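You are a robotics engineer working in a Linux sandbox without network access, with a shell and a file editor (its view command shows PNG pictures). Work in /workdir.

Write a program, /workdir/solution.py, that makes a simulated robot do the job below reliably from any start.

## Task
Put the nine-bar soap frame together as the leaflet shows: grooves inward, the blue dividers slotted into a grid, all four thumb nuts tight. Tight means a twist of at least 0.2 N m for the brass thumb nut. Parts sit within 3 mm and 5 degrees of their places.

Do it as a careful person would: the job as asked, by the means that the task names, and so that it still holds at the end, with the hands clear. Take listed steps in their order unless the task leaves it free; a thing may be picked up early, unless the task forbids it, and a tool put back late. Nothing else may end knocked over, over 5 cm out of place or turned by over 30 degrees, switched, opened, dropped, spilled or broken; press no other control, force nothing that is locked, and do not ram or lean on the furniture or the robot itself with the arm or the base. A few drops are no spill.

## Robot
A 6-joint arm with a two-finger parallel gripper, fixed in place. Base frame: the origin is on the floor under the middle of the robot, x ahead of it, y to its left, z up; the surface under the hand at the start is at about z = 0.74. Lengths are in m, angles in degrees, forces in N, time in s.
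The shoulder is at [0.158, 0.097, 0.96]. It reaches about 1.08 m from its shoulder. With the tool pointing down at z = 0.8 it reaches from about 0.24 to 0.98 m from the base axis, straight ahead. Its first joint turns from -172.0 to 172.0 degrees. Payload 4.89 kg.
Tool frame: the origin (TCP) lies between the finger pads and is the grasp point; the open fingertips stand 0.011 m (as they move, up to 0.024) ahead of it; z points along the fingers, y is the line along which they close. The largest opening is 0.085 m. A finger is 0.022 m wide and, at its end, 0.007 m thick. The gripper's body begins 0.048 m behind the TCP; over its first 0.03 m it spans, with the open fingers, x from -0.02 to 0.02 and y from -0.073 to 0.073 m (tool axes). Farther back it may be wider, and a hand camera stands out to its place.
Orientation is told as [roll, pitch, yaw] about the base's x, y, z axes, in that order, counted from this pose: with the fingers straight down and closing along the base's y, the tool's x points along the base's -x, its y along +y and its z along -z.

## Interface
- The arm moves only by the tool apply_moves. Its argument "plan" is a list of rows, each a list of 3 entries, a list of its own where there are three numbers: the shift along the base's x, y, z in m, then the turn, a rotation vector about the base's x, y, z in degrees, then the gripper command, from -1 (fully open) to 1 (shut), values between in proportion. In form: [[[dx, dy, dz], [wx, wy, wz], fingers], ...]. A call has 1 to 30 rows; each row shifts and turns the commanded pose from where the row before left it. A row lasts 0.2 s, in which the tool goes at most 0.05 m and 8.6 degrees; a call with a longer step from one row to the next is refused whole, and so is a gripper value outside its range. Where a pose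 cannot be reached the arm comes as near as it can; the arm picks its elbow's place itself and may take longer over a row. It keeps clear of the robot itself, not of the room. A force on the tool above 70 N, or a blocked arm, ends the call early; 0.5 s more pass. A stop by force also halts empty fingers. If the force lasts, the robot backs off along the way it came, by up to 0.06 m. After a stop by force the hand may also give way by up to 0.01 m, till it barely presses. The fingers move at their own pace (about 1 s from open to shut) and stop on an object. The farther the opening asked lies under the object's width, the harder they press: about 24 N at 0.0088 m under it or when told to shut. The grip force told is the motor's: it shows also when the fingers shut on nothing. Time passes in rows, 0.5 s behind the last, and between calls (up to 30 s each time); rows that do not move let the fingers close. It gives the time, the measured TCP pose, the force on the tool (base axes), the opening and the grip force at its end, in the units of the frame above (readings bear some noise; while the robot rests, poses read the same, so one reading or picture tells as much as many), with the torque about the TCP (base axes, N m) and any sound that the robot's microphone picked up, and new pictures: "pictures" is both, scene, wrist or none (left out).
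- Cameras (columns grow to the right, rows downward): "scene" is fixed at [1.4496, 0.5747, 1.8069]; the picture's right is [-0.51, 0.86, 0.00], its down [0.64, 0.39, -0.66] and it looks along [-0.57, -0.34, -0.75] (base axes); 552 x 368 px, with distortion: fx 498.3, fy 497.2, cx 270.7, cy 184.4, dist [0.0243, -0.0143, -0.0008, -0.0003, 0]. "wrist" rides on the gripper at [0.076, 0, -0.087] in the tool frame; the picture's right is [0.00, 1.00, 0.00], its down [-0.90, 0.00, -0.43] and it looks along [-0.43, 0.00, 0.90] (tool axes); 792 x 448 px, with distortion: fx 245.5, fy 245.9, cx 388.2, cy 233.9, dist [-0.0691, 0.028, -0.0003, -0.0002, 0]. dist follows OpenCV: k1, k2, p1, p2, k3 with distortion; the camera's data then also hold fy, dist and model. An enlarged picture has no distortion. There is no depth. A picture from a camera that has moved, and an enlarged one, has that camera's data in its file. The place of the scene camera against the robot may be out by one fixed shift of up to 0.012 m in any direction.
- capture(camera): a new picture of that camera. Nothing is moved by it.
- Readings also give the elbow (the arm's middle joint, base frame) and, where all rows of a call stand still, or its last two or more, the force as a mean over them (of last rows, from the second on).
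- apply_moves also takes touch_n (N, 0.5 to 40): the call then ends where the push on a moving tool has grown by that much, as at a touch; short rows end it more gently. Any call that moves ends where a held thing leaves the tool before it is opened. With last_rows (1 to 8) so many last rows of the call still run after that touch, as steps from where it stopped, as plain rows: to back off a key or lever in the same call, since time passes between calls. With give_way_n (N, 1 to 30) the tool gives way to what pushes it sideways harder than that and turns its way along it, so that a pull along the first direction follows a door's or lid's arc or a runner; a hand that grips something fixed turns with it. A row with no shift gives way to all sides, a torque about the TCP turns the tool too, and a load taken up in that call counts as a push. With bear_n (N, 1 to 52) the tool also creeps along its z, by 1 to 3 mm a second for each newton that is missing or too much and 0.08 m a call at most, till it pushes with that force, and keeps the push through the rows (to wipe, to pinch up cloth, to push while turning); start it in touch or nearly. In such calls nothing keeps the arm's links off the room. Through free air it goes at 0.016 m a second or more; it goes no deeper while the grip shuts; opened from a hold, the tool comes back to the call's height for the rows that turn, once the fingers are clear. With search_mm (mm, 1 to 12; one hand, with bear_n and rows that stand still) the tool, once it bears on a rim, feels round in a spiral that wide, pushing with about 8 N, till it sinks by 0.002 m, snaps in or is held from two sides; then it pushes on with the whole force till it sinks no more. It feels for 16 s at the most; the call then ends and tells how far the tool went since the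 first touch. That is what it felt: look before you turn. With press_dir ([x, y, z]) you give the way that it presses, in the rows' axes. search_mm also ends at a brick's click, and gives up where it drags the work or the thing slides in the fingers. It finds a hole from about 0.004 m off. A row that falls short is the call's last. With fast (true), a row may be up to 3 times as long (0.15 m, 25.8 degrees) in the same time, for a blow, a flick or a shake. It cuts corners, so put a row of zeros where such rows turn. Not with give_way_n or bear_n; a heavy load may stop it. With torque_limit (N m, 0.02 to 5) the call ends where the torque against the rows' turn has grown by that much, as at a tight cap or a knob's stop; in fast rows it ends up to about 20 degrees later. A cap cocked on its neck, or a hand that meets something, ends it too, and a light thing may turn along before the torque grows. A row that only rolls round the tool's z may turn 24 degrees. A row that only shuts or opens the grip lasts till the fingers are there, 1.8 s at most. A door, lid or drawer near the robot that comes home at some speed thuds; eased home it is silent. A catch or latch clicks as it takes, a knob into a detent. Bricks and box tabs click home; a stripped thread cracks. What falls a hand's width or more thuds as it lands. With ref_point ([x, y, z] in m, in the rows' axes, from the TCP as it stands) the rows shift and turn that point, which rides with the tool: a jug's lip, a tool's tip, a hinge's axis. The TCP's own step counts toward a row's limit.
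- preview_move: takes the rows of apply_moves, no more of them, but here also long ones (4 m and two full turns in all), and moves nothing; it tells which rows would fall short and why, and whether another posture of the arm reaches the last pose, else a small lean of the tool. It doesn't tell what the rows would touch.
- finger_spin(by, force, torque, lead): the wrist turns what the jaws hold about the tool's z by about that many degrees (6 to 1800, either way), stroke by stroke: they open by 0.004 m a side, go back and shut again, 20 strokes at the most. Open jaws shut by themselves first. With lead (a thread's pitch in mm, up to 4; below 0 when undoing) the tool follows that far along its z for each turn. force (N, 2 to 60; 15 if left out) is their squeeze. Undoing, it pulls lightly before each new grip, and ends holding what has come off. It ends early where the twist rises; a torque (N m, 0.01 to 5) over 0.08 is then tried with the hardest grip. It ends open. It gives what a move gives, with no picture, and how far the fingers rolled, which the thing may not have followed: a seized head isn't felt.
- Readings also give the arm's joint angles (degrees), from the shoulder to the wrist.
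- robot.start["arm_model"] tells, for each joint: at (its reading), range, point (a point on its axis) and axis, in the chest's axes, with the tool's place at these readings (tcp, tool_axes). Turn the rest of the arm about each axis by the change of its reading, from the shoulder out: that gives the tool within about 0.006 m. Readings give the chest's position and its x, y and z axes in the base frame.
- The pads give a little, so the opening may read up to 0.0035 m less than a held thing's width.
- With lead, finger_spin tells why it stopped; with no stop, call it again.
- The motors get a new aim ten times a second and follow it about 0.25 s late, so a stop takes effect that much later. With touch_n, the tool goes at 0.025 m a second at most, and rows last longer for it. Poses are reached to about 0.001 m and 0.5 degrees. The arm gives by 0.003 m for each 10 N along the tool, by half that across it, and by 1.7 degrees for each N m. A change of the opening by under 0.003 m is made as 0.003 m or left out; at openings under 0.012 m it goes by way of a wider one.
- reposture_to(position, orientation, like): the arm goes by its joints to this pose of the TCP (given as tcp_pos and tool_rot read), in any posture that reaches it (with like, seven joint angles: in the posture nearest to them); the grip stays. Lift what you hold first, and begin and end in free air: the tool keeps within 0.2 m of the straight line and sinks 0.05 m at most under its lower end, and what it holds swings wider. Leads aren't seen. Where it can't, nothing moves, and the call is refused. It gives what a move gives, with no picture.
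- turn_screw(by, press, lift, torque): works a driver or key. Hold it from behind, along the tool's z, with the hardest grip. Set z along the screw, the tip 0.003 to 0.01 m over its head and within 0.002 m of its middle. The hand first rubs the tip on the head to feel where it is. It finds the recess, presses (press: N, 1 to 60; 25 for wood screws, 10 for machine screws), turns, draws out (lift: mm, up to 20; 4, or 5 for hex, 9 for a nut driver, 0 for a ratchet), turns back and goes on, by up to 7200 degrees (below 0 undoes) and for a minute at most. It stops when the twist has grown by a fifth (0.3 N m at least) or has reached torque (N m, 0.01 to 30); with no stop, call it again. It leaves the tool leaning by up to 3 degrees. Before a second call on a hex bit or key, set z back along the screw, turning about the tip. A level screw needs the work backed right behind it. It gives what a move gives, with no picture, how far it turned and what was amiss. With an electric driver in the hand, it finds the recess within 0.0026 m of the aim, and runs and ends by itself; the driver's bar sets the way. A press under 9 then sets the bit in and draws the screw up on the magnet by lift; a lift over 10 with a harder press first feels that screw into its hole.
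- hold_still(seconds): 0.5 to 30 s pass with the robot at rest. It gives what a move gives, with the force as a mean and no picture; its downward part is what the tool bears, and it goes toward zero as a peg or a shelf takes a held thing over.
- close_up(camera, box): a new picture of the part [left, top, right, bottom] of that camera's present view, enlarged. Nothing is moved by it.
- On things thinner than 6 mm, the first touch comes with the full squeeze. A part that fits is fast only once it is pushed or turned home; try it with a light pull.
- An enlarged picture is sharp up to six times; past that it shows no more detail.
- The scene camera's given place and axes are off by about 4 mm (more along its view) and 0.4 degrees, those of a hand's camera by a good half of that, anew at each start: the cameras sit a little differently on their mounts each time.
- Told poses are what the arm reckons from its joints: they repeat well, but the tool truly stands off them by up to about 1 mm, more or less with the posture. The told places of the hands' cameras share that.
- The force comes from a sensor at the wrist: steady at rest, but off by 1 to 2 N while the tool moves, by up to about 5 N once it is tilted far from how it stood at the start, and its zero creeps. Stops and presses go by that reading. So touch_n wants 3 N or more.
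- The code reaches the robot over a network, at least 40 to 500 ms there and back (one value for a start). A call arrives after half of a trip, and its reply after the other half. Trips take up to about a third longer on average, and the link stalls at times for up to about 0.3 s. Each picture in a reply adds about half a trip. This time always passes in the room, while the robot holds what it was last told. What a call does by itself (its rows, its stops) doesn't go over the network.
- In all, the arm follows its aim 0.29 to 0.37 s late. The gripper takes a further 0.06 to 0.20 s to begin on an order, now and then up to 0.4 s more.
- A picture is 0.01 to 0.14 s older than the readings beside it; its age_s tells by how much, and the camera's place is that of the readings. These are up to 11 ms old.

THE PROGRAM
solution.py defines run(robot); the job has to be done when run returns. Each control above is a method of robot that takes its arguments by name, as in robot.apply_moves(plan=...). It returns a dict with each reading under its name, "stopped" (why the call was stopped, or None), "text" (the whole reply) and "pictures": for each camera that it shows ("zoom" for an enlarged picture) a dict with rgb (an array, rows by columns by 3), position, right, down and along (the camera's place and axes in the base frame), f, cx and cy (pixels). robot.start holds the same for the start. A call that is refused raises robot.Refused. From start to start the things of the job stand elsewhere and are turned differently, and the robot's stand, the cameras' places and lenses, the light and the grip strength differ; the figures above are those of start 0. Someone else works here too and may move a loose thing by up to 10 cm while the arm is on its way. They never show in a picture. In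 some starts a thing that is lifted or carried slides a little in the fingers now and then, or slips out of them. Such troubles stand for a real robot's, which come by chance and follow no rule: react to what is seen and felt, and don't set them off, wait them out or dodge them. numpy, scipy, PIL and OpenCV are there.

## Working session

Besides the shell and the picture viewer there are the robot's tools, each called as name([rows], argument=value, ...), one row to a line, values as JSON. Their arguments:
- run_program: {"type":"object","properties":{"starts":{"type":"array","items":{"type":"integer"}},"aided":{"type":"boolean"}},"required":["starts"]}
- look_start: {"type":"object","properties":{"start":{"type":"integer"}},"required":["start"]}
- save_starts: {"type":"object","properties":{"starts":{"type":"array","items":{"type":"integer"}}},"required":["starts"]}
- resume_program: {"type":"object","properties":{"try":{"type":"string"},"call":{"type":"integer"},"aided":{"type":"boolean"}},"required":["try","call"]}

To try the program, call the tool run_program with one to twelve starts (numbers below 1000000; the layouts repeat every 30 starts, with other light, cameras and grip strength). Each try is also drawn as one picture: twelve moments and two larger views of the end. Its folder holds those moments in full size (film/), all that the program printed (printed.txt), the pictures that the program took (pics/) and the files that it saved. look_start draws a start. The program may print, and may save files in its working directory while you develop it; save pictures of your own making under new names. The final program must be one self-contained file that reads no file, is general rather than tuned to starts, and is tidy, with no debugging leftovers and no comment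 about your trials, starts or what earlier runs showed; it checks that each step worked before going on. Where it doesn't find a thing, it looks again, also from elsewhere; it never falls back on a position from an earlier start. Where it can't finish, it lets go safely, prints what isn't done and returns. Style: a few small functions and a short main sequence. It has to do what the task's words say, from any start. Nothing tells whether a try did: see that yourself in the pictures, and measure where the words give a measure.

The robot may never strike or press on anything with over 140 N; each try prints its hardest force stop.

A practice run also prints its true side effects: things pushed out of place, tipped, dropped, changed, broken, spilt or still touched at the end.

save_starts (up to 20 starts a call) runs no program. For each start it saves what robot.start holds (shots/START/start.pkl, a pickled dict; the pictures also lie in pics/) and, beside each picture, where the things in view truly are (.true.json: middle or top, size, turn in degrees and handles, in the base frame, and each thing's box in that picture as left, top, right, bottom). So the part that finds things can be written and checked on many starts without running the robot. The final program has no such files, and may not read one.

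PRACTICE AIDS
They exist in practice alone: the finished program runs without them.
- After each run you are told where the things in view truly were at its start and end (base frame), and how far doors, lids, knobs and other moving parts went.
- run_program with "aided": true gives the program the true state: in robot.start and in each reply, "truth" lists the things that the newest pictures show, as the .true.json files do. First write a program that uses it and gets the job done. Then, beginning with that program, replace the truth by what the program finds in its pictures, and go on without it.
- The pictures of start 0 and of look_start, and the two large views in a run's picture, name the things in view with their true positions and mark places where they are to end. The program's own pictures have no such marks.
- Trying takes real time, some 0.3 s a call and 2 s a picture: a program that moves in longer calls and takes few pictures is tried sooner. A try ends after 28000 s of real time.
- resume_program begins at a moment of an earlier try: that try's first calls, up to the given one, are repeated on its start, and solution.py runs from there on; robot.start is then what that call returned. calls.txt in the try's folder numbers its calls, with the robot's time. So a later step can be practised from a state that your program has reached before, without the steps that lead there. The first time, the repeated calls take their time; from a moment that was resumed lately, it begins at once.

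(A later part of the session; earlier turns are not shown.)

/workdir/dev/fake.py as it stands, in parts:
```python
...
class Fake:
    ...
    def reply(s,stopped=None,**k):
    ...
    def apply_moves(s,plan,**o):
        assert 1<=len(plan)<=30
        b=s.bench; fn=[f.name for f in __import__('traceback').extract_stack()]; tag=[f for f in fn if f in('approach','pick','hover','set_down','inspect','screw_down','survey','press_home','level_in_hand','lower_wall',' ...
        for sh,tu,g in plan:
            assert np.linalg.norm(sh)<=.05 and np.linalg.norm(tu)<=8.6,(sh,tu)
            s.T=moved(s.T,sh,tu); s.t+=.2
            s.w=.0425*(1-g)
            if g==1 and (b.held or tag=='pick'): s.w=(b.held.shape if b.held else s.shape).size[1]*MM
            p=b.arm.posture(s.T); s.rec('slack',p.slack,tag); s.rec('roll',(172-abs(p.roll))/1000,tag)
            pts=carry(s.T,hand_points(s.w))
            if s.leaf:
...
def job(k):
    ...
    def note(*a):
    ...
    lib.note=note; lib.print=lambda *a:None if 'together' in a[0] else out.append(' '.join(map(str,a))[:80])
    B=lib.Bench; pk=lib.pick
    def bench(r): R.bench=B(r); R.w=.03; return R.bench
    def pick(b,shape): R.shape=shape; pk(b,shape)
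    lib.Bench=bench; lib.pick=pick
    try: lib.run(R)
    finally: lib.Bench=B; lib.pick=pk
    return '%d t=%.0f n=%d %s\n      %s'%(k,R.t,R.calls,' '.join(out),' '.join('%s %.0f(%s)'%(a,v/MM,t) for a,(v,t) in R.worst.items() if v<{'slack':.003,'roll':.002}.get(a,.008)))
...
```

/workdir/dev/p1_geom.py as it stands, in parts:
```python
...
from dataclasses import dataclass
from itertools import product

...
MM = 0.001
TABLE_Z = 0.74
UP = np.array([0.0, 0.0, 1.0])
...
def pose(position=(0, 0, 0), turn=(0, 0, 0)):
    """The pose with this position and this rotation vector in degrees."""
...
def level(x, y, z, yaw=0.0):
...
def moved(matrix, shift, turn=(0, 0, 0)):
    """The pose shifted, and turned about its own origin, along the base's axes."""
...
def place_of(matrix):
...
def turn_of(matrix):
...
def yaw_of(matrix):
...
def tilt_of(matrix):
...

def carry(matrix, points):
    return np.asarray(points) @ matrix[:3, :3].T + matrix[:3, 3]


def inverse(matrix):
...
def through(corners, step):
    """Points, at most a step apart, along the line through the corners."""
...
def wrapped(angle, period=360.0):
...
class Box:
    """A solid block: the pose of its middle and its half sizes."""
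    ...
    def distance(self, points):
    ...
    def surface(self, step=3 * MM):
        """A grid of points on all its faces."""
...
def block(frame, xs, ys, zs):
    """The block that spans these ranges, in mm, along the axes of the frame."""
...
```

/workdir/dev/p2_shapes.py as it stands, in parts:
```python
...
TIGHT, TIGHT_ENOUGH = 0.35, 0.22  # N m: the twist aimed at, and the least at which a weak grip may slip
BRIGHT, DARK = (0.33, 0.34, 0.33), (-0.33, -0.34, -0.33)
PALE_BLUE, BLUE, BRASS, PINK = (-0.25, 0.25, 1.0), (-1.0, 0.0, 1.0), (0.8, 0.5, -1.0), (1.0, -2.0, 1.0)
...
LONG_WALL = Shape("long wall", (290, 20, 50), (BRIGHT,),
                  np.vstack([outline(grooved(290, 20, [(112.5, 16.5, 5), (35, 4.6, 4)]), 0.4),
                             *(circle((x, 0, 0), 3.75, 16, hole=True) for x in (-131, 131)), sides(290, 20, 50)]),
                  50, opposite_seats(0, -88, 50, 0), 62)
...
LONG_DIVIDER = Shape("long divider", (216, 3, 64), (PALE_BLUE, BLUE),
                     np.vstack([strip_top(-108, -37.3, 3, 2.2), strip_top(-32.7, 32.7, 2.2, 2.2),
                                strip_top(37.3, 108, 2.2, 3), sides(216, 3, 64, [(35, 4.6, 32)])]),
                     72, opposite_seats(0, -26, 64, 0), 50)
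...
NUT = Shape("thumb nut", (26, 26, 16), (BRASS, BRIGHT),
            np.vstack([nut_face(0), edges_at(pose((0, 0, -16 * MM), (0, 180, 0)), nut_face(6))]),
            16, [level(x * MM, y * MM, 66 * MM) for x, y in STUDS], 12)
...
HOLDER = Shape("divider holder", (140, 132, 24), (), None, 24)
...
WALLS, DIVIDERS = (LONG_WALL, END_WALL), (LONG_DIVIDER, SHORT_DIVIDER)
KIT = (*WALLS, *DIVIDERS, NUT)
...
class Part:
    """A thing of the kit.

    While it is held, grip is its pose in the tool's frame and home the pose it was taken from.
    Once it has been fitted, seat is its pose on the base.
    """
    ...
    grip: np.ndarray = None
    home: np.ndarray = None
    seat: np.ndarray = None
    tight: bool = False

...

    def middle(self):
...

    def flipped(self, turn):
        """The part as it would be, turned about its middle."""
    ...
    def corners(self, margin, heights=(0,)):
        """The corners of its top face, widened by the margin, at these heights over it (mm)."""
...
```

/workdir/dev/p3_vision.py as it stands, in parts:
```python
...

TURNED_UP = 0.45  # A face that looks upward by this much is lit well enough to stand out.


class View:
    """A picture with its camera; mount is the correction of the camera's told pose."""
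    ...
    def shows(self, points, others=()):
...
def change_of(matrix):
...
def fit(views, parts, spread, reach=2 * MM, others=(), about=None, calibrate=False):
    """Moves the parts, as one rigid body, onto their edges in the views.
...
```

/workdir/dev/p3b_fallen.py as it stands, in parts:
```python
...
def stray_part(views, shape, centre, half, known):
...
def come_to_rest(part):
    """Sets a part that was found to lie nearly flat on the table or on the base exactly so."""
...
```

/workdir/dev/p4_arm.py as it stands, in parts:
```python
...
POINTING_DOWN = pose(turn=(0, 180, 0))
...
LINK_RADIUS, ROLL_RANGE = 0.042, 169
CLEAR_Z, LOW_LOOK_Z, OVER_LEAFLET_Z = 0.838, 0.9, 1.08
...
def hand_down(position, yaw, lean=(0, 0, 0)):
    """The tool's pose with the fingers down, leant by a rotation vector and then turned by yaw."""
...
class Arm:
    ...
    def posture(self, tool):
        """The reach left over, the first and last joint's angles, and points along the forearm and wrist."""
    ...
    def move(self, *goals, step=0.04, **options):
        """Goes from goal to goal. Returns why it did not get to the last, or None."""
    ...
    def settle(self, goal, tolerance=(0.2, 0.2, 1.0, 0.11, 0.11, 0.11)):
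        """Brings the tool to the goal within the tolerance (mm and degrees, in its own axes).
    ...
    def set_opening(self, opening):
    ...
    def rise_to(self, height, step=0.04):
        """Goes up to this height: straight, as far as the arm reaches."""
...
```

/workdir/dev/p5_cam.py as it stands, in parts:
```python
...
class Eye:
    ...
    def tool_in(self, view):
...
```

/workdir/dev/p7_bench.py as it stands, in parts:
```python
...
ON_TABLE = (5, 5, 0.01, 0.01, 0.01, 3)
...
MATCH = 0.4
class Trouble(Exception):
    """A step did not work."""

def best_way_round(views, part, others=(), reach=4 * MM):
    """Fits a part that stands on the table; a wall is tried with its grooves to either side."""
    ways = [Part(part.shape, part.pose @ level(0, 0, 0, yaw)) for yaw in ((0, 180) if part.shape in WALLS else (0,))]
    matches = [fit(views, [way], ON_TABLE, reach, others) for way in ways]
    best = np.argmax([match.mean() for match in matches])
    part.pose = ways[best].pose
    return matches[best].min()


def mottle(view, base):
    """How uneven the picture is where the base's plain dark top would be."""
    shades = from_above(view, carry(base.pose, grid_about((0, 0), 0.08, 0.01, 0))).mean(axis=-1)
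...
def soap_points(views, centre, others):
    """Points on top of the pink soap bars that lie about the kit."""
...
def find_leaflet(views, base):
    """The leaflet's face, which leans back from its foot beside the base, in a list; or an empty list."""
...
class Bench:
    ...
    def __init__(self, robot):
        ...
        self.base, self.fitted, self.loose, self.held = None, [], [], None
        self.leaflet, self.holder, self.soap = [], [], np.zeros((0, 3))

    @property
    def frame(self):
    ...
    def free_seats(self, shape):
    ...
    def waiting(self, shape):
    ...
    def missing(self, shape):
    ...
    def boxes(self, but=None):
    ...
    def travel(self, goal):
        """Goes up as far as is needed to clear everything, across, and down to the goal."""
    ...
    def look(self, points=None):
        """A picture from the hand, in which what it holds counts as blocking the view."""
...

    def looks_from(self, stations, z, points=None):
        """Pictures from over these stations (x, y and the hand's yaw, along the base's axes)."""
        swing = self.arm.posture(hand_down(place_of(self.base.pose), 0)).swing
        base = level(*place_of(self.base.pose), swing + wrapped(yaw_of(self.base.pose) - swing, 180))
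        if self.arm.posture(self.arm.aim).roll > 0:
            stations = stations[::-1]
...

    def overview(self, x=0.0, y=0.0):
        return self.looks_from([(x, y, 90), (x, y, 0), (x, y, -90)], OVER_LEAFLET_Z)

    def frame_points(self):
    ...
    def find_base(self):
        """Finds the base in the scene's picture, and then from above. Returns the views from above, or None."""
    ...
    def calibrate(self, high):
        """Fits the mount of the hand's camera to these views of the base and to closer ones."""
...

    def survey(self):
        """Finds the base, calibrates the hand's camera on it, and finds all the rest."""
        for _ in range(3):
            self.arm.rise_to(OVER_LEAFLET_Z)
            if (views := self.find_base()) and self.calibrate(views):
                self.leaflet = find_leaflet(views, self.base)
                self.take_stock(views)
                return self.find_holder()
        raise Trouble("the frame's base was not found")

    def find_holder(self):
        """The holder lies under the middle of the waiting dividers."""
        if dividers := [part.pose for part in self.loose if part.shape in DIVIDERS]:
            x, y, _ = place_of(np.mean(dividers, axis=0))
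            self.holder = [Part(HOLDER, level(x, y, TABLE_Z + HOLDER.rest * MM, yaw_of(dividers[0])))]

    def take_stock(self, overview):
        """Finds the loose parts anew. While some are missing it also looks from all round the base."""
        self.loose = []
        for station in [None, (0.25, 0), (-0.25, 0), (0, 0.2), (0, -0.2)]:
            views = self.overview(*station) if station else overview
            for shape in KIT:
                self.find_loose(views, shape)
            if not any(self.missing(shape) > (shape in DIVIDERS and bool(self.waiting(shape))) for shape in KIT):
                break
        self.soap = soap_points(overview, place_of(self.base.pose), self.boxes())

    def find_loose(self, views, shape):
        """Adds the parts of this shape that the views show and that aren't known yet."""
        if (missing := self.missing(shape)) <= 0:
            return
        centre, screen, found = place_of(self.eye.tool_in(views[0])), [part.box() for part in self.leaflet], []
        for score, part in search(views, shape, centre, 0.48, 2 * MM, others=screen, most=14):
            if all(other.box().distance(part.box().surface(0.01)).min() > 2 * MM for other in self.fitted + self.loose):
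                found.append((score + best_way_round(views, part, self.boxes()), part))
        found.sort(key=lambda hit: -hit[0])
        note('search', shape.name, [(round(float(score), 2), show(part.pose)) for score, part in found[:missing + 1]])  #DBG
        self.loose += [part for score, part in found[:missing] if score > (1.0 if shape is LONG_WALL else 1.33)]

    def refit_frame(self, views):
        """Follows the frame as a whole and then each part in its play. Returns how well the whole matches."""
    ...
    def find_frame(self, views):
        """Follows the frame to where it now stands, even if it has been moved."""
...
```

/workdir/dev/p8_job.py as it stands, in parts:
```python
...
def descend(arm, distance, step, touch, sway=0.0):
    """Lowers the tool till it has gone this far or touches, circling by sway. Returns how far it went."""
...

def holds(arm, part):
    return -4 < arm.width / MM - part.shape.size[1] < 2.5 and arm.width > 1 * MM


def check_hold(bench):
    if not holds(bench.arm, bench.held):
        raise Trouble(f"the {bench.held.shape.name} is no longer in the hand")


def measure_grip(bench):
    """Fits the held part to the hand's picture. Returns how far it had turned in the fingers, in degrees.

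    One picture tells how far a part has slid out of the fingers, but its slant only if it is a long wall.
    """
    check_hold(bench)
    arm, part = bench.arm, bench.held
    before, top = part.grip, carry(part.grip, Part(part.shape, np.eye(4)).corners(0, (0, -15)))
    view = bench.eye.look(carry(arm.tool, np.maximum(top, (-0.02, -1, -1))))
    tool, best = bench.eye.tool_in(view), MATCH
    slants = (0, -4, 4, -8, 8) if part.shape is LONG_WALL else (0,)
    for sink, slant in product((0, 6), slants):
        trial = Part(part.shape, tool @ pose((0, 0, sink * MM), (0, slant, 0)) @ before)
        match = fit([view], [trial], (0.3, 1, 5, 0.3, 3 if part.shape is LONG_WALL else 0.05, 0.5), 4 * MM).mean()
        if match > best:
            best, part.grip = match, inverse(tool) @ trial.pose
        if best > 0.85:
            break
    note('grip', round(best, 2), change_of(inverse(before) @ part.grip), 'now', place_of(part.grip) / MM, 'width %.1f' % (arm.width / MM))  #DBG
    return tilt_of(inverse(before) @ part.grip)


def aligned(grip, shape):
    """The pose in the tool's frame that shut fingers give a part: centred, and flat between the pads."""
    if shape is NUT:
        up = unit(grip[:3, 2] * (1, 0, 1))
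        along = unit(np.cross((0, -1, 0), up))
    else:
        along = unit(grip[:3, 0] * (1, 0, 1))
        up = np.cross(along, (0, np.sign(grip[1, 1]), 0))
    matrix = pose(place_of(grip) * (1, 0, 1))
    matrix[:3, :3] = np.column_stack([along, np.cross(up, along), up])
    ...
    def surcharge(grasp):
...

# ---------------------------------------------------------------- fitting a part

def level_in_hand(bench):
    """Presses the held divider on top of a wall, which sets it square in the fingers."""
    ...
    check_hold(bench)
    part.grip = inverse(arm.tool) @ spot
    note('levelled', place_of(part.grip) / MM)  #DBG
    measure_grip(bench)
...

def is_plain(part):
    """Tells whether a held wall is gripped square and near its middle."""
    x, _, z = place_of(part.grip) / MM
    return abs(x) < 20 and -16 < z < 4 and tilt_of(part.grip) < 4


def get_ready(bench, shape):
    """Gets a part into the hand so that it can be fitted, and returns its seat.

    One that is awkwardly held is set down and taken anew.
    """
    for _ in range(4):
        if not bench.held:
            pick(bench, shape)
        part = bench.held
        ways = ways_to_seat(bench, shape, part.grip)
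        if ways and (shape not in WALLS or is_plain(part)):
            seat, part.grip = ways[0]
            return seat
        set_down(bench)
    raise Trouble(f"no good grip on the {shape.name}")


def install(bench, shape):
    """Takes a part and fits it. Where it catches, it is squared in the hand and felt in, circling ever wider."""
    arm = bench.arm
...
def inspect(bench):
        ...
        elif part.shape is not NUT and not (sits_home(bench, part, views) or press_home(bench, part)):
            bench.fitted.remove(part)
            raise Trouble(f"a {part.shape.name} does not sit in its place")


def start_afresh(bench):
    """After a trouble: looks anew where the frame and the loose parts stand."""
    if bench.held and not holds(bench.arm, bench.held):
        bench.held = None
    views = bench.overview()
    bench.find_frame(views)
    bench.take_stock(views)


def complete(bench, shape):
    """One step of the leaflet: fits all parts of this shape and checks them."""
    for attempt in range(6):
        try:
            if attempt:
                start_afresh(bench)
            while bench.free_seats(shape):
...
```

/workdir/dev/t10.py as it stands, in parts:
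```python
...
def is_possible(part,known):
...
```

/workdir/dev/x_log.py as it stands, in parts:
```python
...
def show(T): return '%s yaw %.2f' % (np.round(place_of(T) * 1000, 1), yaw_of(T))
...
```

```bash
cd /workdir/dev
cat > p6_plan.py <<'E'
# ---------------------------------------------------------------- choosing a grasp

LIFT = 0.065
PAD, PLAY = 11, 6  # mm: half the width of a finger, and the room between an open finger and the part
MOST_LEAN, MOST_LEAN_AT_REST = 72, 52


def fingertip(gap):
    """How far (mm) the fingertips stand ahead of the TCP when each is this far from the middle."""
    return np.sqrt(57 ** 2 - (gap - 5) ** 2) - 32.5


@lru_cache
def hand_points(opening):
    """Points on the outside of the gripper and its camera, in the tool's frame."""
    gap = opening / MM / 2
    tip = fingertip(gap)
    finger = through([(PAD, gap, tip), (PAD, gap + 7, tip), (PAD, gap + 13, tip - 37), (20, gap + 31, tip - 48),
                      (20, gap + 31, tip - 58), (20, 68, -75), (38, 45, -95)], 4)
    outline = np.vstack([finger, through([(20, gap + 13, -48), (20, 0, -48), (38, 0, -85)], 6)])
    camera = list(product(range(56, 100, 8), range(-32, 40, 8), [-72]))
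    return np.vstack([camera, *(outline * (x, y, 1) for x in (-1, -0.5, 0, 0.5, 1) for y in (-1, 1))]) * MM


def backed(tool, distance):
    return tool @ pose((0, 0, -distance))


def lean_of(tool):
    return np.degrees(np.arccos(np.clip(-tool[2, 2], -1, 1)))


def aligned(part):
    """How shut fingers hold a part that has this pose in the tool's frame: centred, and flat between the pads."""
    if part.shape is NUT:
        part = part.flipped((0, 0, np.degrees(np.arctan2(-part.pose[1, 0], part.pose[1, 1]))))
    if part.shape in WALLS and part.pose[2, 2] > 0.3:
        part = part.flipped((0, 180, 0))
    axis = np.abs(part.pose[1, :3]).argmax()
    turn = np.degrees(np.cross(part.pose[:3, axis] * np.sign(part.pose[1, axis]), (0, 1, 0)))
    return pose(part.middle() * (1, 0, 1), turn) @ pose(-part.middle()) @ part.pose


@dataclass
class Grasp:
    """Takes a block from its top by its y sides: shifted along it, leant across it by tip and along it by rake.

    A tipped grasp hooks the block's upper edge, and the closing fingers roll the block into line with them.
    """
    box: Box
    along: float
    tip: float
    rake: float

    def lean(self):
        tip, rake = np.radians([self.tip, self.rake])
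        backward = np.sin(rake), -np.cos(rake) * np.sin(tip), np.cos(rake) * np.cos(tip)
        return np.degrees(np.arccos(np.clip(self.box.pose[2, :3] @ backward, -1, 1)))

    def effort(self):
        return 0.65 * abs(self.tip) + 0.35 * self.lean() + 0.2 * abs(self.along)

    def width(self):
        return 2 * self.box.half[1]

    def hooked_edge(self):
        return self.box.pose @ pose(self.box.half * (0, np.copysign(1, self.tip), 1) + (self.along * MM, 0, 0))

    def hand(self):
        """The tool's pose and its opening."""
        _, width, height = 2 * self.box.half / MM
        angles = np.radians(np.abs([self.tip, self.rake]))
        (cos_tip, cos_rake), (sin_tip, sin_rake) = np.cos(angles), np.sin(angles)
        depth = min(31 - 0.3 * abs(self.tip), (height - 3) * cos_tip - (width + PLAY + 7 * cos_tip) * sin_tip)
        gap = ((width + PLAY + depth * sin_tip) / cos_tip + PLAY) / 2
        pads = np.array([0, np.copysign(gap - PLAY, -self.tip), PAD * (cos_rake + sin_rake) - depth]) * MM
        tool = self.hooked_edge() @ pose(turn=(self.tip, 0, 0)) @ pose(pads, (0, self.rake, 0)) @ POINTING_DOWN
        return backed(tool, (fingertip(gap) - PAD) * MM), 2 * gap * MM

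    def grip(self, part, tool):
        """The pose that the part gets in the frame of this tool."""
        edge = self.hooked_edge()
        return aligned(Part(part.shape, inverse(tool) @ edge @ pose(turn=(self.tip, 0, 0)) @ inverse(edge) @ part.pose))


def grasps_of(part):
    """The ways to take a part as it lies: a nut across its diameter, a bar by its faces or by its edges."""
    if part.shape is NUT:
        (x, y, _), tilt = part.pose[:3, 2], tilt_of(part.pose)
        yaws = np.degrees(np.arctan2(y, x)) + (np.arange(0, 360, 15) if tilt < 8 else np.array([0, 180]))
        half = part.box().half + 5 * MM * np.sin(np.radians(tilt)) * UP
        return [Grasp(Box(level(*part.middle(), yaw), half), 0, 0, rake)
                for yaw, rake in product(yaws, range(-50, 51, 5))]
    grasps = []
    for roll, yaw in product((0, 90, 180, -90), (0, 180)):
        box, by_faces = part.box().turned((roll, 0, 0)).turned((0, 0, yaw)), roll % 180 == 0
        if part.shape in WALLS:
            choices = range(-45, 46, 15), range(-44, 45, 4) if by_faces else [0], range(-48, 49, 6)
        elif by_faces:
            tips = [0] if box.pose[2, 2] > 0.9 else range(-50, 51, 5)
            choices = (-15, 15, -55, 55) if part.shape is LONG_DIVIDER else (0, -52, 52), tips, range(-21, 22, 3)
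        else:
            choices = range(-60, 61, 15), [0], range(-20, 21, 10)
        if box.pose[2, 2] > -0.3:
            grasps += [Grasp(box, *choice) for choice in product(*choices)]
    return [grasp for grasp in grasps if grasp.lean() < MOST_LEAN]


def stances(shape):
    """The poses in which a part can rest on the origin, each with a price for the steps that then remain.

    A regrasp turns a part by a quarter: a wall from flat to on end to upright, a nut from upside down to
    its side to upright. A divider that lies flat on a narrow ledge can be scooped up by its faces.
    """
    on_end, flat = [(0, 90, 0), (0, -90, 0)], [(90, 0, 0), (-90, 0, 0)]
    nearer, farther = (on_end, flat) if shape in WALLS else (on_end, [(0, 180, 0)]) if shape is NUT else (flat, [])
    half = np.multiply(shape.size, MM / 2)
    return [(price, pose(np.abs(pose(turn=turn)[2, :3]) @ half * UP, turn) @ pose(half * UP))
            for price, turns in ((0, [(0, 0, 0)]), (100, nearer), (200, farther)) for turn in turns]


def outlook(stances, grip, opening):
    """The price of the best of the stances into which a part can be brought with this grip."""
    tools = [(price, place @ inverse(grip)) for price, place in stances]
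    return min((price + 0.35 * lean_of(tool) for price, tool in tools
                if lean_of(tool) < MOST_LEAN_AT_REST and carry(tool, hand_points(opening))[:, 2].min() > 0),
               default=np.inf)


def clearance(arm, tool, opening, obstacles):
    """How far the hand and the wrist keep from a tree of obstacle points and from the table."""
    hand = carry(tool, hand_points(opening))
    return min(obstacles.query(hand, distance_upper_bound=0.02)[0].min(), 3 * (hand[:, 2].min() - TABLE_Z),
               obstacles.query(arm.posture(tool).links, distance_upper_bound=0.07)[0].min() - LINK_RADIUS - 5 * MM)


def tightness(arm, tool, opening, part, obstacles):
    """The price of bringing the open hand in to this pose, round the part."""
    tools = [backed(tool, distance) for distance in (0, 0.015, 0.035, LIFT)]
    if not all(arm.posture(tool).is_possible() for tool in tools):
        return np.inf
    if part.shape is not NUT and part.box().distance(carry(tool, hand_points(opening))).min() < 3 * MM:
        return np.inf
    room = min(clearance(arm, tool, opening, obstacles) for tool in tools) / MM
    tightness.room = room  #DBG
    return 0.5 * max(12 - room, 0) + 10 * max(6 - room, 0) if room > 1.5 else np.inf


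def best_grasp(arm, part, obstacles, surcharge):
    """The price of the cheapest grasp, with what has to follow it and the surcharge on its grip; and that grasp."""
    least, best, rests = np.inf, None, stances(part.shape)
    for grasp in sorted(grasps_of(part), key=Grasp.effort):
        if grasp.effort() >= least:
            break
        tool, opening = grasp.hand()
        grip = grasp.grip(part, tool)
        price = grasp.effort() + outlook(rests, grip, grasp.width() + 2 * PLAY * MM)
        if price < least:
            price += tightness(arm, tool, opening, part, obstacles)
        if price < least and (price := price + surcharge(grip)) < least:
            least, best = price, grasp
            best.room, best.cost = tightness.room, price  #DBG
    return least, best


E
python3 - <<'E'
s=open('p1_geom.py').read()
s=s.replace("from itertools import product","from functools import lru_cache\nfrom itertools import product")
s=s.replace('''def carry(matrix, points):''','''def is_level(matrix):
    return matrix[2, 2] > 0 and tilt_of(matrix) < 0.3


def carry(matrix, points):''')
open('p1_geom.py','w').write(s)

s=open('p2_shapes.py').read()
s=s.replace('''    While it is held, grip is its pose in the tool's frame and home the pose it was taken from.
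''','''    While it is held, grip is its pose in the tool's frame, width what it measures between the fingers,
    and home the pose it was taken from.
''').replace('''    home: np.ndarray = None
''','''    width: float = 0.0
    home: np.ndarray = None
''').replace('''    def flipped(self, turn):''','''    def shows_a_face(self):
        return (self.shape.edges[:, 9:12] @ self.pose[2, :3]).max() > TURNED_UP

    def flipped(self, turn):''').replace('''BRIGHT, DARK =''','''TURNED_UP = 0.45  # A face that looks upward by this much is lit well enough to stand out.
BRIGHT, DARK =''')
open('p2_shapes.py','w').write(s)
s=open('p3_vision.py').read()
s=s.replace('''TURNED_UP = 0.45  # A face that looks upward by this much is lit well enough to stand out.


''','')
open('p3_vision.py','w').write(s)

s=open('p7_bench.py').read()
a=s.index('def best_way_round'); b=s.index('def mottle')
s=s[:a]+'''def best_way_round(views, part, others=(), reach=4 * MM):
    """Fits a part that may have slid on the table; a standing wall is tried with its grooves to either side."""
    ways = [part.flipped((0, 0, yaw)) for yaw in ((0, 180) if part.shape in WALLS and is_level(part.pose) else (0,))]
    spread = (*ON_TABLE[:5], 0.01 if part.shape is NUT else ON_TABLE[5])
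    matches = [fit(views, [way], spread, reach, others, pose(part.middle())) for way in ways]
    best = np.argmax([match.mean() for match in matches])
    part.pose = ways[best].pose
    return matches[best].min()


'''+s[b:]
s=s.replace('''        self.leaflet, self.holder, self.soap = [], [], np.zeros((0, 3))
''','''        self.leaflet, self.holder, self.soap, self.places = [], [], np.zeros((0, 3)), []
''')
s=s.replace('''    def looks_from(self, stations, z, points=None):
        """Pictures from over these stations (x, y and the hand's yaw, along the base's axes)."""
        swing = self.arm.posture(hand_down(place_of(self.base.pose), 0)).swing
        base = level(*place_of(self.base.pose), swing + wrapped(yaw_of(self.base.pose) - swing, 180))
''','''    def looks_from(self, stations, z, points=None, centre=None):
        """Pictures from over these stations (x, y and the hand's yaw, along the base's axes) round it or a centre."""
        centre = place_of(self.base.pose) if centre is None else centre
        swing = self.arm.posture(hand_down(centre, 0)).swing
        base = level(*centre, swing + wrapped(yaw_of(self.base.pose) - swing, 180))
''')
s=s.replace('''    def overview(self, x=0.0, y=0.0):
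        return self.looks_from([(x, y, 90), (x, y, 0), (x, y, -90)], OVER_LEAFLET_Z)
''','''    def overview(self, centre=None, points=None):
        return self.looks_from([(0, 0, 90), (0, 0, 0), (0, 0, -90)], OVER_LEAFLET_Z, points, centre)
''')
a=s.index('    def survey'); b=s.index('    def find_loose')
s=s[:a]+'''    def survey(self):
        """Finds the base, calibrates the hand's camera on it, and finds all the rest."""
        for _ in range(3):
            self.arm.rise_to(OVER_LEAFLET_Z)
            if (views := self.find_base()) and self.calibrate(views):
                break
        else:
            raise Trouble("the frame's base was not found")
        self.leaflet = find_leaflet(views, self.base)
        self.take_stock(views, self.find_loose)
        self.soap = soap_points(views, place_of(self.base.pose), self.boxes())
        self.places = [place_of(part.pose) for part in self.loose if part.shape not in DIVIDERS]
        self.find_holder()

    def find_holder(self):
        """The holder lies under the middle of the waiting dividers."""
        if dividers := [part.pose for part in self.loose if part.shape in DIVIDERS]:
            x, y, _ = place_of(np.mean(dividers, axis=0))
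            self.holder = [Part(HOLDER, level(x, y, TABLE_Z + HOLDER.rest * MM, yaw_of(dividers[0])))]

    def take_stock(self, views, find):
        """Looks for the parts that are missing: in these views, and then from all round the base."""
        for station in [None, (0.25, 0, 0), (-0.25, 0, 0), (0, 0.2, 0), (0, -0.2, 0)]:
            views = self.overview(carry(self.base.pose, station)) if station else views
            for shape in KIT:
                find(views, shape)
            if not any(self.missing(shape) > (shape in DIVIDERS and bool(self.waiting(shape))) for shape in KIT):
                break

    def forget_moved(self, views):
        """Follows the loose parts in the views, and forgets those that are no longer there."""
        for part in list(self.loose):
            others = self.boxes(but=part) + [leaflet.box() for leaflet in self.leaflet]
            showing = [view for view in views if view.shows(place_of(part.pose)[None], others)[0]]
            if len(showing) > 1 and part.shows_a_face() and best_way_round(showing, part, others) < MATCH:
                note('moved', part.shape.name, show(part.pose))  #DBG
                self.loose.remove(part)

    def find_strays(self, views, shape):
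        """Adds the unknown parts of this shape, however they lie; each is borne out by closer pictures."""
        while self.missing(shape) > 0:
            known = self.fitted + self.loose + self.leaflet
            part = stray_part(views, shape, place_of(self.eye.tool_in(views[1])), 0.4, known)
            if part:
                close = self.overview(part.middle(), part.corners(25, (15, -15 - shape.size[2])))
                part = stray_part(close, shape, part.middle(), 0.05, known)
            if not part:
                break
            come_to_rest(part)
            self.adopt(part)

    def adopt(self, part):
        """Counts a part that has fallen into its seat as fitted, and any other as loose."""
        for seat in self.free_seats(part.shape):
            place = self.base.pose @ seat
            x, y, _, *turn = change_of(inverse(place) @ part.pose)
            askew = np.hypot(*turn[:2]) > 8 or (part.shape is not NUT and abs(turn[2]) > 5)
            if part.shape in DIVIDERS:
                askew = tilt_of(part.pose) > 8 or abs(wrapped(yaw_of(part.pose) - yaw_of(place), 180)) > 5
            if np.hypot(x, y) < 4 and not askew:
                part.seat, part.pose = seat, place
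        (self.loose if part.seat is None else self.fitted).append(part)
        note('found', part.shape.name, part.middle() / MM, turn_of(part.pose), 'SEATED' * (part.seat is not None))  #DBG

'''+s[b:]
open('p7_bench.py','w').write(s)

s=open('p8_job.py').read()
a=s.index('def holds'); b=s.index('# ---------------------------------------------------------------- fitting a part')
s=s[:a]+'''def holds(arm, part):
    return -4 * MM < arm.width - part.width < 2.5 * MM and arm.width > 1 * MM


def check_hold(bench):
    if not holds(bench.arm, bench.held):
        raise Trouble(f"the {bench.held.shape.name} is no longer in the hand")


def measure_grip(bench):
    """Fits the held part to the hand's picture. Returns how far it had turned in the fingers, in degrees.

    One picture tells how far a part has slid out of the fingers, but its slant only if it is a long wall.
    """
    check_hold(bench)
    arm, part = bench.arm, bench.held
    before, top = part.grip, carry(part.grip, Part(part.shape, np.eye(4)).corners(0, (0, -15)))
    view = bench.eye.look(carry(arm.tool, np.maximum(top, (-0.02, -1, -1))))
    tool, best = bench.eye.tool_in(view), MATCH
    slants, slant_spread = ((0, -4, 4, -8, 8), 3) if part.shape is LONG_WALL else ((0,), 0.05)
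    for sink, slant in product((0, 6), slants):
        trial = Part(part.shape, tool @ pose((0, 0, sink * MM), (0, slant, 0)) @ before)
        match = fit([view], [trial], (0.3, 1, 5, 0.3, slant_spread, 0.5), 4 * MM, about=tool).mean()
        if match > best:
            best, part.grip = match, inverse(tool) @ trial.pose
        if best > 0.85:
            break
    note('grip', round(best, 2), change_of(inverse(before) @ part.grip), 'now', place_of(part.grip) / MM, 'width %.1f' % (arm.width / MM))  #DBG
    return tilt_of(inverse(before) @ part.grip)


def ways_to_seat(bench, shape, grip):
    """The free seats at which the arm can hold a part so gripped, each with the grip as it applies."""
    turns = (0,) if shape in WALLS else (0, 180) if shape in DIVIDERS else range(0, 360, 15)
    ways = []
    for seat, turn in product(bench.free_seats(shape), turns if lean_of(grip) < 36 else ()):
        turned = grip @ level(0, 0, 0, turn)
        postures = [bench.arm.posture(moved(bench.base.pose @ seat, rise * UP) @ inverse(turned))
                    for rise in (0, (shape.entry + 20) * MM)]
        if all(posture.is_possible() for posture in postures):
            ways.append((abs(postures[0].roll), seat, turned))
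    return [way[1:] for way in sorted(ways, key=lambda way: way[0])]


def plan(bench, part):
    """The price and the best grasp for a loose part. One that the arm can't bring to a seat is second choice."""
    detour = 150 if part.shape in DIVIDERS else 12
    return best_grasp(bench.arm, part, bench.obstacles(but=part),
                      lambda grip: 0 if ways_to_seat(bench, part.shape, grip) else detour)


def look_again(bench, part, grasp):
    """Follows a loose part in a new picture, and the grasp with it."""
    before = Part(part.shape, part.pose)
    view = bench.look(part.corners(15, (0,) if is_level(part.pose) else (0, -part.shape.size[2])))
    match = best_way_round([view], part, bench.boxes(but=part)) if part.shows_a_face() else 1
    turn = wrapped(turn_of(part.pose @ inverse(before.pose))[2], 180)
    note('approach', part.shape.name, (grasp.along, grasp.tip, grasp.rake), 'room %.0f cost %.0f' % (grasp.room, grasp.cost), round(match, 2), show(part.pose), (part.middle() - before.middle()) / MM, round(turn, 2), 'w %.0f' % (grasp.width() / MM))  #DBG
    if match < MATCH:
        raise Trouble(f"the {part.shape.name} is no longer where it was seen")
    grasp.box = Box(level(*part.middle(), turn) @ pose(-before.middle()) @ grasp.box.pose, grasp.box.half)


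def close_on(arm, part, grasp):
    """Shuts the fingers. A part that has to roll into line with them is given room for that by a slow rise."""
    part.home, part.width, part.grip = part.pose, grasp.width(), grasp.grip(part, arm.tool)
    arm.set_opening(0)
    note('  closed', arm.width, arm.reply['gripper_force'], arm.reply['ft_force'], arm.reply['wrist_torque'])  #DBG
    for _ in range(abs(grasp.tip) // 5):
        if arm.width > part.width + 0.5 * MM:
            arm.move(moved(arm.aim, 6 * MM * UP), step=2 * MM)
            note('  rose', arm.width, arm.reply['gripper_force'], arm.reply['ft_force'], arm.reply['stopped'])  #DBG
    if not holds(arm, part):
        raise Trouble(f"the fingers did not get hold of the {part.shape.name}")


def take(bench, part, grasp):
    """Brings the open hand round a loose part, shuts it there and lifts."""
    arm = bench.arm
    tool, arm.opening = grasp.hand()
    bench.travel(backed(tool, LIFT))
    bench.loose.remove(part)
    look_again(bench, part, grasp)
    tool, opening = grasp.hand()
    arm.settle(backed(tool, 0.045), (0.6, 0.3, 1.0, 0.3, 0.3, 0.2))
    try:
        arm.move(backed(arm.aim, -0.045), step=4 * MM, touch_n=6)
        if np.linalg.norm(place_of(arm.tool) - place_of(tool)) > 4 * MM:
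            raise Trouble(f"the fingers met something on their way to the {part.shape.name}")
        look_again(bench, part, grasp)
        tool = arm.aim
        close_on(arm, part, grasp)
    except Trouble:
        arm.move(tool, step=4 * MM, touch_n=6) if arm.opening == 0 else None
        arm.set_opening(opening)
        arm.move(backed(arm.aim, LIFT), step=0.01)
        raise
    bench.held = part
    arm.rise_to(arm.aim[2, 3] + LIFT, step=0.01)
    note('  lifted', arm.width, arm.reply['stopped'], arm.reply['ft_force'], arm.reply['wrist_torque'])  #DBG
    measure_grip(bench) if lean_of(part.grip) < 36 else check_hold(bench)


def pick(bench, shape):
    """Takes the loose part of this shape that is easiest to get at; first of all one that lies on the frame."""
    above_base = block(bench.base.pose, (-145, 145), (-100, 100), (0, 100))
    plans = [(above_base.distance(part.box().surface(0.01)).min() > 0, *plan(bench, part), part)
             for part in bench.waiting(shape)]
    if not (plans := [plan for plan in plans if plan[2]]):
        raise Trouble(f"no {shape.name} is to be seen within reach")
    _, _, grasp, part = min(plans, key=lambda plan: plan[:2])
    take(bench, part, grasp)


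def let_go(bench):
    arm = bench.arm
    arm.set_opening(bench.held.width + 11 * MM)
    arm.move(backed(arm.aim, 0.04), step=0.01)
    bench.held = None


def spots_for(bench, shape):
    """Level places on which a part may be set down, to be taken anew."""
    if shape is NUT:
        return [level(x, y, TABLE_Z, yaw) for x, y, _ in bench.places for yaw in range(0, 360, 30)]
    if shape in WALLS:
        return [bench.base.pose @ level(0, 0, 0, yaw) for yaw in (15, -15, 165, -165)]
    if shape is LONG_DIVIDER:
        ledges = LONG_WALL.seats
    else:
        ledges = [seat @ pose((0, y, 0)) for seat in bench.free_seats(shape) for y in (0.015, -0.01, -0.035)]
    return [bench.base.pose @ ledge @ level(0, 0, 0, yaw) for ledge in ledges for yaw in (0, 180)]


def best_place(bench):
    """Where the held part is best set down, so that the next grasp gets it nearer to its seat."""
    arm, part, obstacles = bench.arm, bench.held, bench.obstacles()
    places = [(price, spot @ stance) for price, stance in stances(part.shape) for spot in spots_for(bench, part.shape)
              if price or part.shape not in DIVIDERS]
    choices = []
    for price, place in [*places, (300, part.home)]:
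        tool, placed = place @ inverse(part.grip), Part(part.shape, place)
        is_free = all(other.box().distance(placed.box().surface(0.01)).min() > 8 * MM for other in bench.loose)
        if lean_of(tool) < MOST_LEAN_AT_REST and is_free:
            price += tightness(arm, tool, part.width + 11 * MM, placed, obstacles)
            choices.append((price + abs(abs(arm.posture(tool).roll) - 90) / 50, placed))
    choices = sorted((choice for choice in choices if choice[0] < np.inf), key=lambda choice: choice[0])[:10]
    if not choices:
        raise Trouble(f"there is no room to set the {part.shape.name} down")
    if choices[0][0] >= 100:
        choices = [(price + min(plan(bench, placed)[0], 500), placed) for price, placed in choices]
    price, placed = min(choices, key=lambda choice: choice[0])
    note('set down', part.shape.name, round(price), placed.middle() / MM, turn_of(placed.pose), [round(c[0]) for c in choices])  #DBG
    return placed.pose


def set_down(bench):
    """Sets the held part down. If it touches early, it has slid along the fingers by so much."""
    arm, part = bench.arm, bench.held
    place = best_place(bench)
    tool = place @ inverse(part.grip)
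    bench.travel(moved(tool, 0.02 * UP))
    descend(arm, 0.03, 1 * MM, 4)
    check_hold(bench)
    early = np.clip(arm.tool[2, 3] + 1 * MM - tool[2, 3], 0, 0.01)
    part.pose = moved(place, early * tool[:3, 2] / -tool[2, 2] * (1, 1, 0))
    note('  early %.1f' % ((arm.tool[2, 3] - tool[2, 3]) / MM))  #DBG
    let_go(bench)
    bench.loose.append(part)


'''+s[b:]
a=s.index('def is_plain'); b=s.index('def install')
s=s[:a]+'''def is_plain(part):
    """Tells whether a held wall or nut was taken from where it stood level, and a wall square and near its middle."""
    x, _, z = place_of(part.grip) / MM
    return is_level(part.home) and (part.shape is NUT or abs(x) < 20 and -16 < z < 4 and lean_of(part.grip) < 4)


def get_ready(bench, shape):
    """Gets a part into the hand so that it can be fitted, and returns its seat.

    One that is awkwardly held is set down and taken anew.
    """
    for _ in range(7):
        if not bench.held:
            pick(bench, shape)
        part = bench.held
        if shape in DIVIDERS and lean_of(part.grip) < 36 and not is_level(part.home):
            level_in_hand(bench)
        if (shape in DIVIDERS or is_plain(part)) and (ways := ways_to_seat(bench, shape, part.grip)):
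            seat, part.grip = ways[0]
            return seat
        set_down(bench)
    raise Trouble(f"no good grip on the {shape.name}")


'''+s[b:]
s=s.replace('''    part.grip = inverse(arm.tool) @ spot
''','''    part.home, part.grip = spot, inverse(arm.tool) @ spot
''')
s=s.replace('''            bench.fitted.remove(part)
            raise Trouble(f"a {part.shape.name} does not sit in its place")''','''            bench.fitted.remove(part)
            raise Trouble(f"a {part.shape.name} does not sit in its place")''')
a=s.index('def start_afresh'); b=s.index('def complete')
s=s[:a]+'''def start_afresh(bench):
    """After a trouble: looks anew at the frame and the loose parts, and for lost ones first where the hand was."""
    scene = place_of(bench.arm.tool)
    if bench.held and not holds(bench.arm, bench.held):
        bench.held = None
    if not bench.held:
        bench.arm.opening = 0
    views = bench.overview()
    bench.find_frame(views)
    bench.forget_moved(views)
    if any(bench.missing(shape) for shape in KIT):
        bench.take_stock(bench.overview(scene), bench.find_strays)


'''+s[b:]
s=s.replace("for attempt in range(6):","for attempt in range(8):")
open('p8_job.py','w').write(s)
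E
python3 build.py x_log.py; sed -i "s/tag=\[f for f in fn if f in('approach','pick',/tag=[f for f in fn if f in('approach','pick','take',/; s/if g==1 and (b.held or tag=='pick'): s.w=(b.held.shape if b.held else s.shape).size\[1\]\*MM/if g==1 and (b.held or tag=='take'): s.w=b.held.width if b.held else s.part.width/" fake.py
python3 - <<'E'
s=open('/workdir/dev/fake.py').read()
s=s.replace("pk=lib.pick","pk=lib.take").replace("def pick(b,shape): R.shape=shape; pk(b,shape)","def pick(b,part,g): R.part=part; pk(b,part,g)").replace("lib.pick=pick","lib.take=pick").replace("lib.pick=pk","lib.take=pk")
open('/workdir/dev/fake.py','w').write(s)
E
time python3 fake.py
```

```text
1763 lines
0 t=580 n=196 lw(0,-4,0)r17c4 lw(0,8,6)r49c11 lw(0,-4,0)r18c4 ew(0,-4,0)r55c4 ew(0,4,0)r11c5 ld ld sd sd tn tn tn tn
1 t=438 n=136 lw(0,-4,0)r53c4 lw(-45,44,-6)r6c58 lw(0,-4,0)r18c4 ew(0,-4,0)r20c4 ew(15,4,0)r6c10 ld ld(15,0,-12)r8c13 sd Trouble: no short divider is to be seen within reach ('TROUBLE', Trouble('no short divider is to be seen within reach')) Trouble: no short divider is to be seen within reach ('TROUBLE', Trouble('no short divider is to be seen within reach')) Trouble: no short divider is to be seen within reach ('TROUBLE', Trouble('no short divider is to be seen within reach')) Trouble: no short divider is to be seen within reach ('TROUBLE', Trouble('no short divider is to be seen within reach')) Trouble: no short divider is to be seen within reach ('TROUBLE', Trouble('no short divider is to be seen within reach')) Trouble: no short divider is to be seen within reach ('TROUBLE', Trouble('no short divider is to be seen within reach')) Trouble: no short divider is to be seen within reach ('TROUBLE', Trouble('no short divider is to be seen within reach')) Trouble: no short divider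 is to be seen within reach ('TROUBLE', Trouble('no short divider is to be seen within reach')) Stopped: the short dividers are not all in place. Not done: the short dividers,
2 t=541 n=186 lw(0,-4,0)r19c4 lw(0,8,0)r49c8 ew(0,-4,0)r7c6 ew(0,-28,0)r17c28 ld ld sd sd tn tn tn tn
3 t=548 n=186 lw(0,-16,0)r40c16 lw(0,-36,0)r9c37 ew(0,-4,0)r55c4 ew(0,-4,0)r15c4 ld(15,0,3)r10c6 ld(55,0,3)r17c13 sd sd tn tn tn tn
4 t=576 n=196 lw(0,-8,0)r49c8 lw(0,24,6)r29c26 lw(0,-4,0)r18c4 ew(0,4,0)r13c4 ew(0,-4,0)r17c4 ld ld sd sd tn tn tn tn
5 t=593 n=206 lw(0,-4,0)r15c4 lw(0,20,-12)r8c27 lw(0,-4,0)r18c4 ew(0,8,0)r52c8 ew(-45,4,0)r12c13 ew(0,-4,0)r18c4 ld ld sd sd tn tn tn tn
6 t=410 n=127 lw(0,-8,0)r11c8 lw(0,20,0)r35c20 ew(0,-4,0)r55c4 ew(0,-4,0)r55c4 ld ld sd Trouble: no short divider is to be seen within reach ('TROUBLE', Trouble('no short divider is to be seen within reach')) Trouble: no short divider is to be seen within reach ('TROUBLE', Trouble('no short divider is to be seen within reach')) Trouble: no short divider is to be seen within reach ('TROUBLE', Trouble('no short divider is to be seen within reach')) Trouble: no short divider is to be seen within reach ('TROUBLE', Trouble('no short divider is to be seen within reach')) Trouble: no short divider is to be seen within reach ('TROUBLE', Trouble('no short divider is to be seen within reach')) Trouble: no short divider is to be seen within reach ('TROUBLE', Trouble('no short divider is to be seen within reach')) Trouble: no short divider is to be seen within reach ('TROUBLE', Trouble('no short divider is to be seen within reach')) Trouble: no short divider is to be seen within reach ('TROUBLE', Trouble('no short divider is to be seen within reach')) Stopped: the short dividers are not all in place. Not done: the short dividers,
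7 t=563 n=187 lw(0,16,0)r40c16 lw(0,-36,0)r9c37 ew(0,-4,0)r55c4 ew(0,-4,0)r14c4 ld ld(15,0,3)r12c5 sd sd tn tn tn tn
8 t=553 n=188 lw(0,-4,0)r53c4 lw(0,-8,0)r49c8 ew(0,-4,0)r18c4 ew(0,-4,0)r6c7 ld ld(15,0,15)r15c14 sd sd tn tn tn tn
9 t=467 n=139 lw(0,-20,0)r9c22 lw(30,-36,12)r9c48 lw(0,-4,0)r18c4 ew(0,-4,0)r55c4 ('dragged', np.float64(0.03999617420600742)) ew(0,-4,0)r55c4 ld ld(-15,0,12)r8c13 sd(52,0,-12)r11c19 Trouble: no short divider is to be seen within reach ('TROUBLE', Trouble('no short divider is to be seen within reach')) Trouble: no short divider is to be seen within reach ('TROUBLE', Trouble('no short divider is to be seen within reach')) Trouble: no short divider is to be seen within reach ('TROUBLE', Trouble('no short divider is to be seen within reach')) Trouble: no short divider is to be seen within reach ('TROUBLE', Trouble('no short divider is to be seen within reach')) Trouble: no short divider is to be seen within reach ('TROUBLE', Trouble('no short divider is to be seen within reach')) Trouble: no short divider is to be seen within reach ('TROUBLE', Trouble('no short divider is to be seen within reach')) Trouble: no short divider is to be seen within reach ('TROUBLE', Trouble('no short divider is to be seen within reach')) Trouble: no short divider is to be seen within reach ('TROUBLE', Trouble('no short divider is to be seen within reach')) Stopped: the short dividers are not all in place. Not done: the short dividers, 
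      slack 2(set_down)
10 t=590 n=198 lw(0,-4,0)r17c4 lw(0,-4,0)r53c4 ew(0,-4,0)r16c4 ew(-45,16,-6)r5c46 ew(0,-4,0)r18c4 ld ld sd sd(0,0,-3)r17c2 tn tn tn tn
11 t=584 n=197 lw(0,-4,0)r17c4 lw(0,-12,0)r45c12 ew(0,-4,0)r14c4 ew(0,32,-6)r24c34 ew(0,-4,0)r18c4 ld ld(15,0,6)r12c7 sd sd tn tn tn tn
12 t=547 n=186 lw(0,-4,0)r53c4 lw(0,36,0)r9c37 ew(0,-4,0)r23c4 ew(0,-4,0)r17c4 ld ld sd sd tn tn tn tn
13 t=547 n=187 lw(0,-4,0)r53c4 lw(0,-4,0)r53c4 ew(0,-4,0)r55c4 ew(0,4,0)r10c5 ld ld(-15,0,9)r12c10 sd sd tn tn tn tn
14 t=552 n=186 lw(0,-4,0)r53c4 lw(0,20,0)r35c20 ew(0,-4,0)r55c4 ew(0,4,0)r17c4 ld ld sd sd(0,0,-3)r17c2 tn tn tn tn
15 t=320 n=98 lw(0,-8,0)r49c8 lw(0,32,0)r14c32 ew(0,-4,0)r55c4 ew(0,4,0)r6c8 ld(-15,0,12)r9c13 Trouble: no long divider is to be seen within reach ('TROUBLE', Trouble('no long divider is to be seen within reach')) Trouble: no long divider is to be seen within reach ('TROUBLE', Trouble('no long divider is to be seen within reach')) Trouble: no long divider is to be seen within reach ('TROUBLE', Trouble('no long divider is to be seen within reach')) Trouble: no long divider is to be seen within reach ('TROUBLE', Trouble('no long divider is to be seen within reach')) Trouble: no long divider is to be seen within reach ('TROUBLE', Trouble('no long divider is to be seen within reach')) Trouble: no long divider is to be seen within reach ('TROUBLE', Trouble('no long divider is to be seen within reach')) Trouble: no long divider is to be seen within reach ('TROUBLE', Trouble('no long divider is to be seen within reach')) Trouble: no long divider is to be seen within reach ('TROUBLE', Trouble('no long divider is to be seen within reach')) Stopped: the long dividers are not all in place. Not done: the long dividers, sh
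16 t=587 n=198 lw(0,-4,0)r53c4 lw(0,-4,0)r18c4 ew(0,-4,0)r17c4 ew(0,-8,-6)r6c14 ew(0,-4,0)r18c4 ld(-15,0,-3)r10c6 ld(-15,0,-3)r9c7 sd sd(0,0,-3)r17c2 tn tn tn tn
17 t=593 n=198 lw(0,-4,0)r12c4 lw(0,-4,0)r53c4 ew(0,-4,0)r55c4 ew(0,4,-6)r7c10 ew(0,-4,0)r18c4 ld ld sd sd(0,0,3)r17c2 tn tn tn tn
18 t=561 n=190 lw(0,-4,0)r53c4 lw(0,-4,0)r53c4 ew(0,-4,0)r55c4 ew(15,-4,0)r12c7 ld ld(55,0,6)r17c15 sd(0,0,6)r10c5 sd(-52,0,3)r17c13 tn tn tn tn
19 t=561 n=190 lw(0,-4,0)r53c4 lw(0,-4,0)r53c4 ew(0,-4,0)r15c4 ew(0,-4,0)r55c4 ld ld(-15,0,6)r12c7 sd(0,0,-3)r12c2 sd(0,0,-3)r17c2 tn tn tn tn
20 t=588 n=198 lw(0,-4,0)r14c4 lw(0,-8,12)r49c14 lw(0,-4,0)r18c4 ew(0,-4,0)r55c4 ew(0,-4,0)r55c4 ld ld sd sd tn tn tn tn
      slack 2(set_down)
21 t=561 n=189 lw(0,-4,0)r53c4 lw(0,-4,0)r53c4 ew(0,-4,0)r55c4 ew(0,-4,0)r55c4 ld ld(-15,0,-3)r12c5 sd sd tn tn tn tn
22 t=538 n=186 lw(0,-4,0)r53c4 lw(0,-4,0)r53c4 ew(0,-4,0)r55c4 ew(0,-4,0)r55c4 ld ld(-55,0,-3)r17c13 sd sd tn tn tn tn
23 t=545 n=187 lw(0,4,0)r53c4 lw(0,-4,0)r53c4 ew(0,-4,0)r55c4 ew(0,-4,0)r55c4 ld ld sd sd tn tn tn tn
24 t=329 n=99 lw(0,-4,0)r19c4 lw(0,8,0)r49c8 ew(0,-4,0)r55c4 ew(-15,-4,0)r8c9 ld(55,0,-12)r9c21 Trouble: no long divider is to be seen within reach ('TROUBLE', Trouble('no long divider is to be seen within reach')) Trouble: no long divider is to be seen within reach ('TROUBLE', Trouble('no long divider is to be seen within reach')) Trouble: no long divider is to be seen within reach ('TROUBLE', Trouble('no long divider is to be seen within reach')) Trouble: no long divider is to be seen within reach ('TROUBLE', Trouble('no long divider is to be seen within reach')) Trouble: no long divider is to be seen within reach ('TROUBLE', Trouble('no long divider is to be seen within reach')) Trouble: no long divider is to be seen within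 reach ('TROUBLE', Trouble('no long divider is to be seen within reach')) Trouble: no long divider is to be seen within reach ('TROUBLE', Trouble('no long divider is to be seen within reach')) Trouble: no long divider is to be seen within reach ('TROUBLE', Trouble('no long divider is to be seen within reach')) Stopped: the long dividers are not all in place. Not done: the long dividers, sh
25 t=579 n=196 lw(0,-8,0)r49c8 lw(0,28,0)r22c28 ew(0,-4,0)r16c4 ew(0,-4,-6)r55c7 ew(0,-4,0)r18c4 ld ld sd sd tn tn tn tn
26 t=544 n=186 lw(0,-4,0)r53c4 lw(0,-24,0)r29c24 ew(0,-4,0)r55c4 ew(0,4,0)r7c7 ld(-15,0,9)r12c9 ld(-55,0,6)r9c17 sd sd tn tn tn tn
27 t=540 n=187 lw(0,-4,0)r14c4 lw(0,-24,0)r29c24 ew(0,-4,0)r55c4 ew(0,-4,0)r55c4 ld ld sd sd tn tn tn tn
28 t=562 n=188 lw(0,-4,0)r16c4 lw(0,-4,0)r9c5 ew(0,-4,0)r17c4 ew(0,-4,0)r55c4 ld(-15,0,-3)r10c6 ld(-15,0,-6)r17c7 sd(-52,0,3)r12c13 sd(-52,0,3)r17c13 tn tn tn tn
29 t=545 n=187 lw(0,-4,0)r12c4 lw(0,8,0)r49c8 ew(0,-4,0)r13c4 ew(0,-4,0)r55c4 ld ld(15,0,-12)r17c11 sd sd tn tn tn tn
real	2m35.942s
user	5m1.646s
sys	0m0.321s
```

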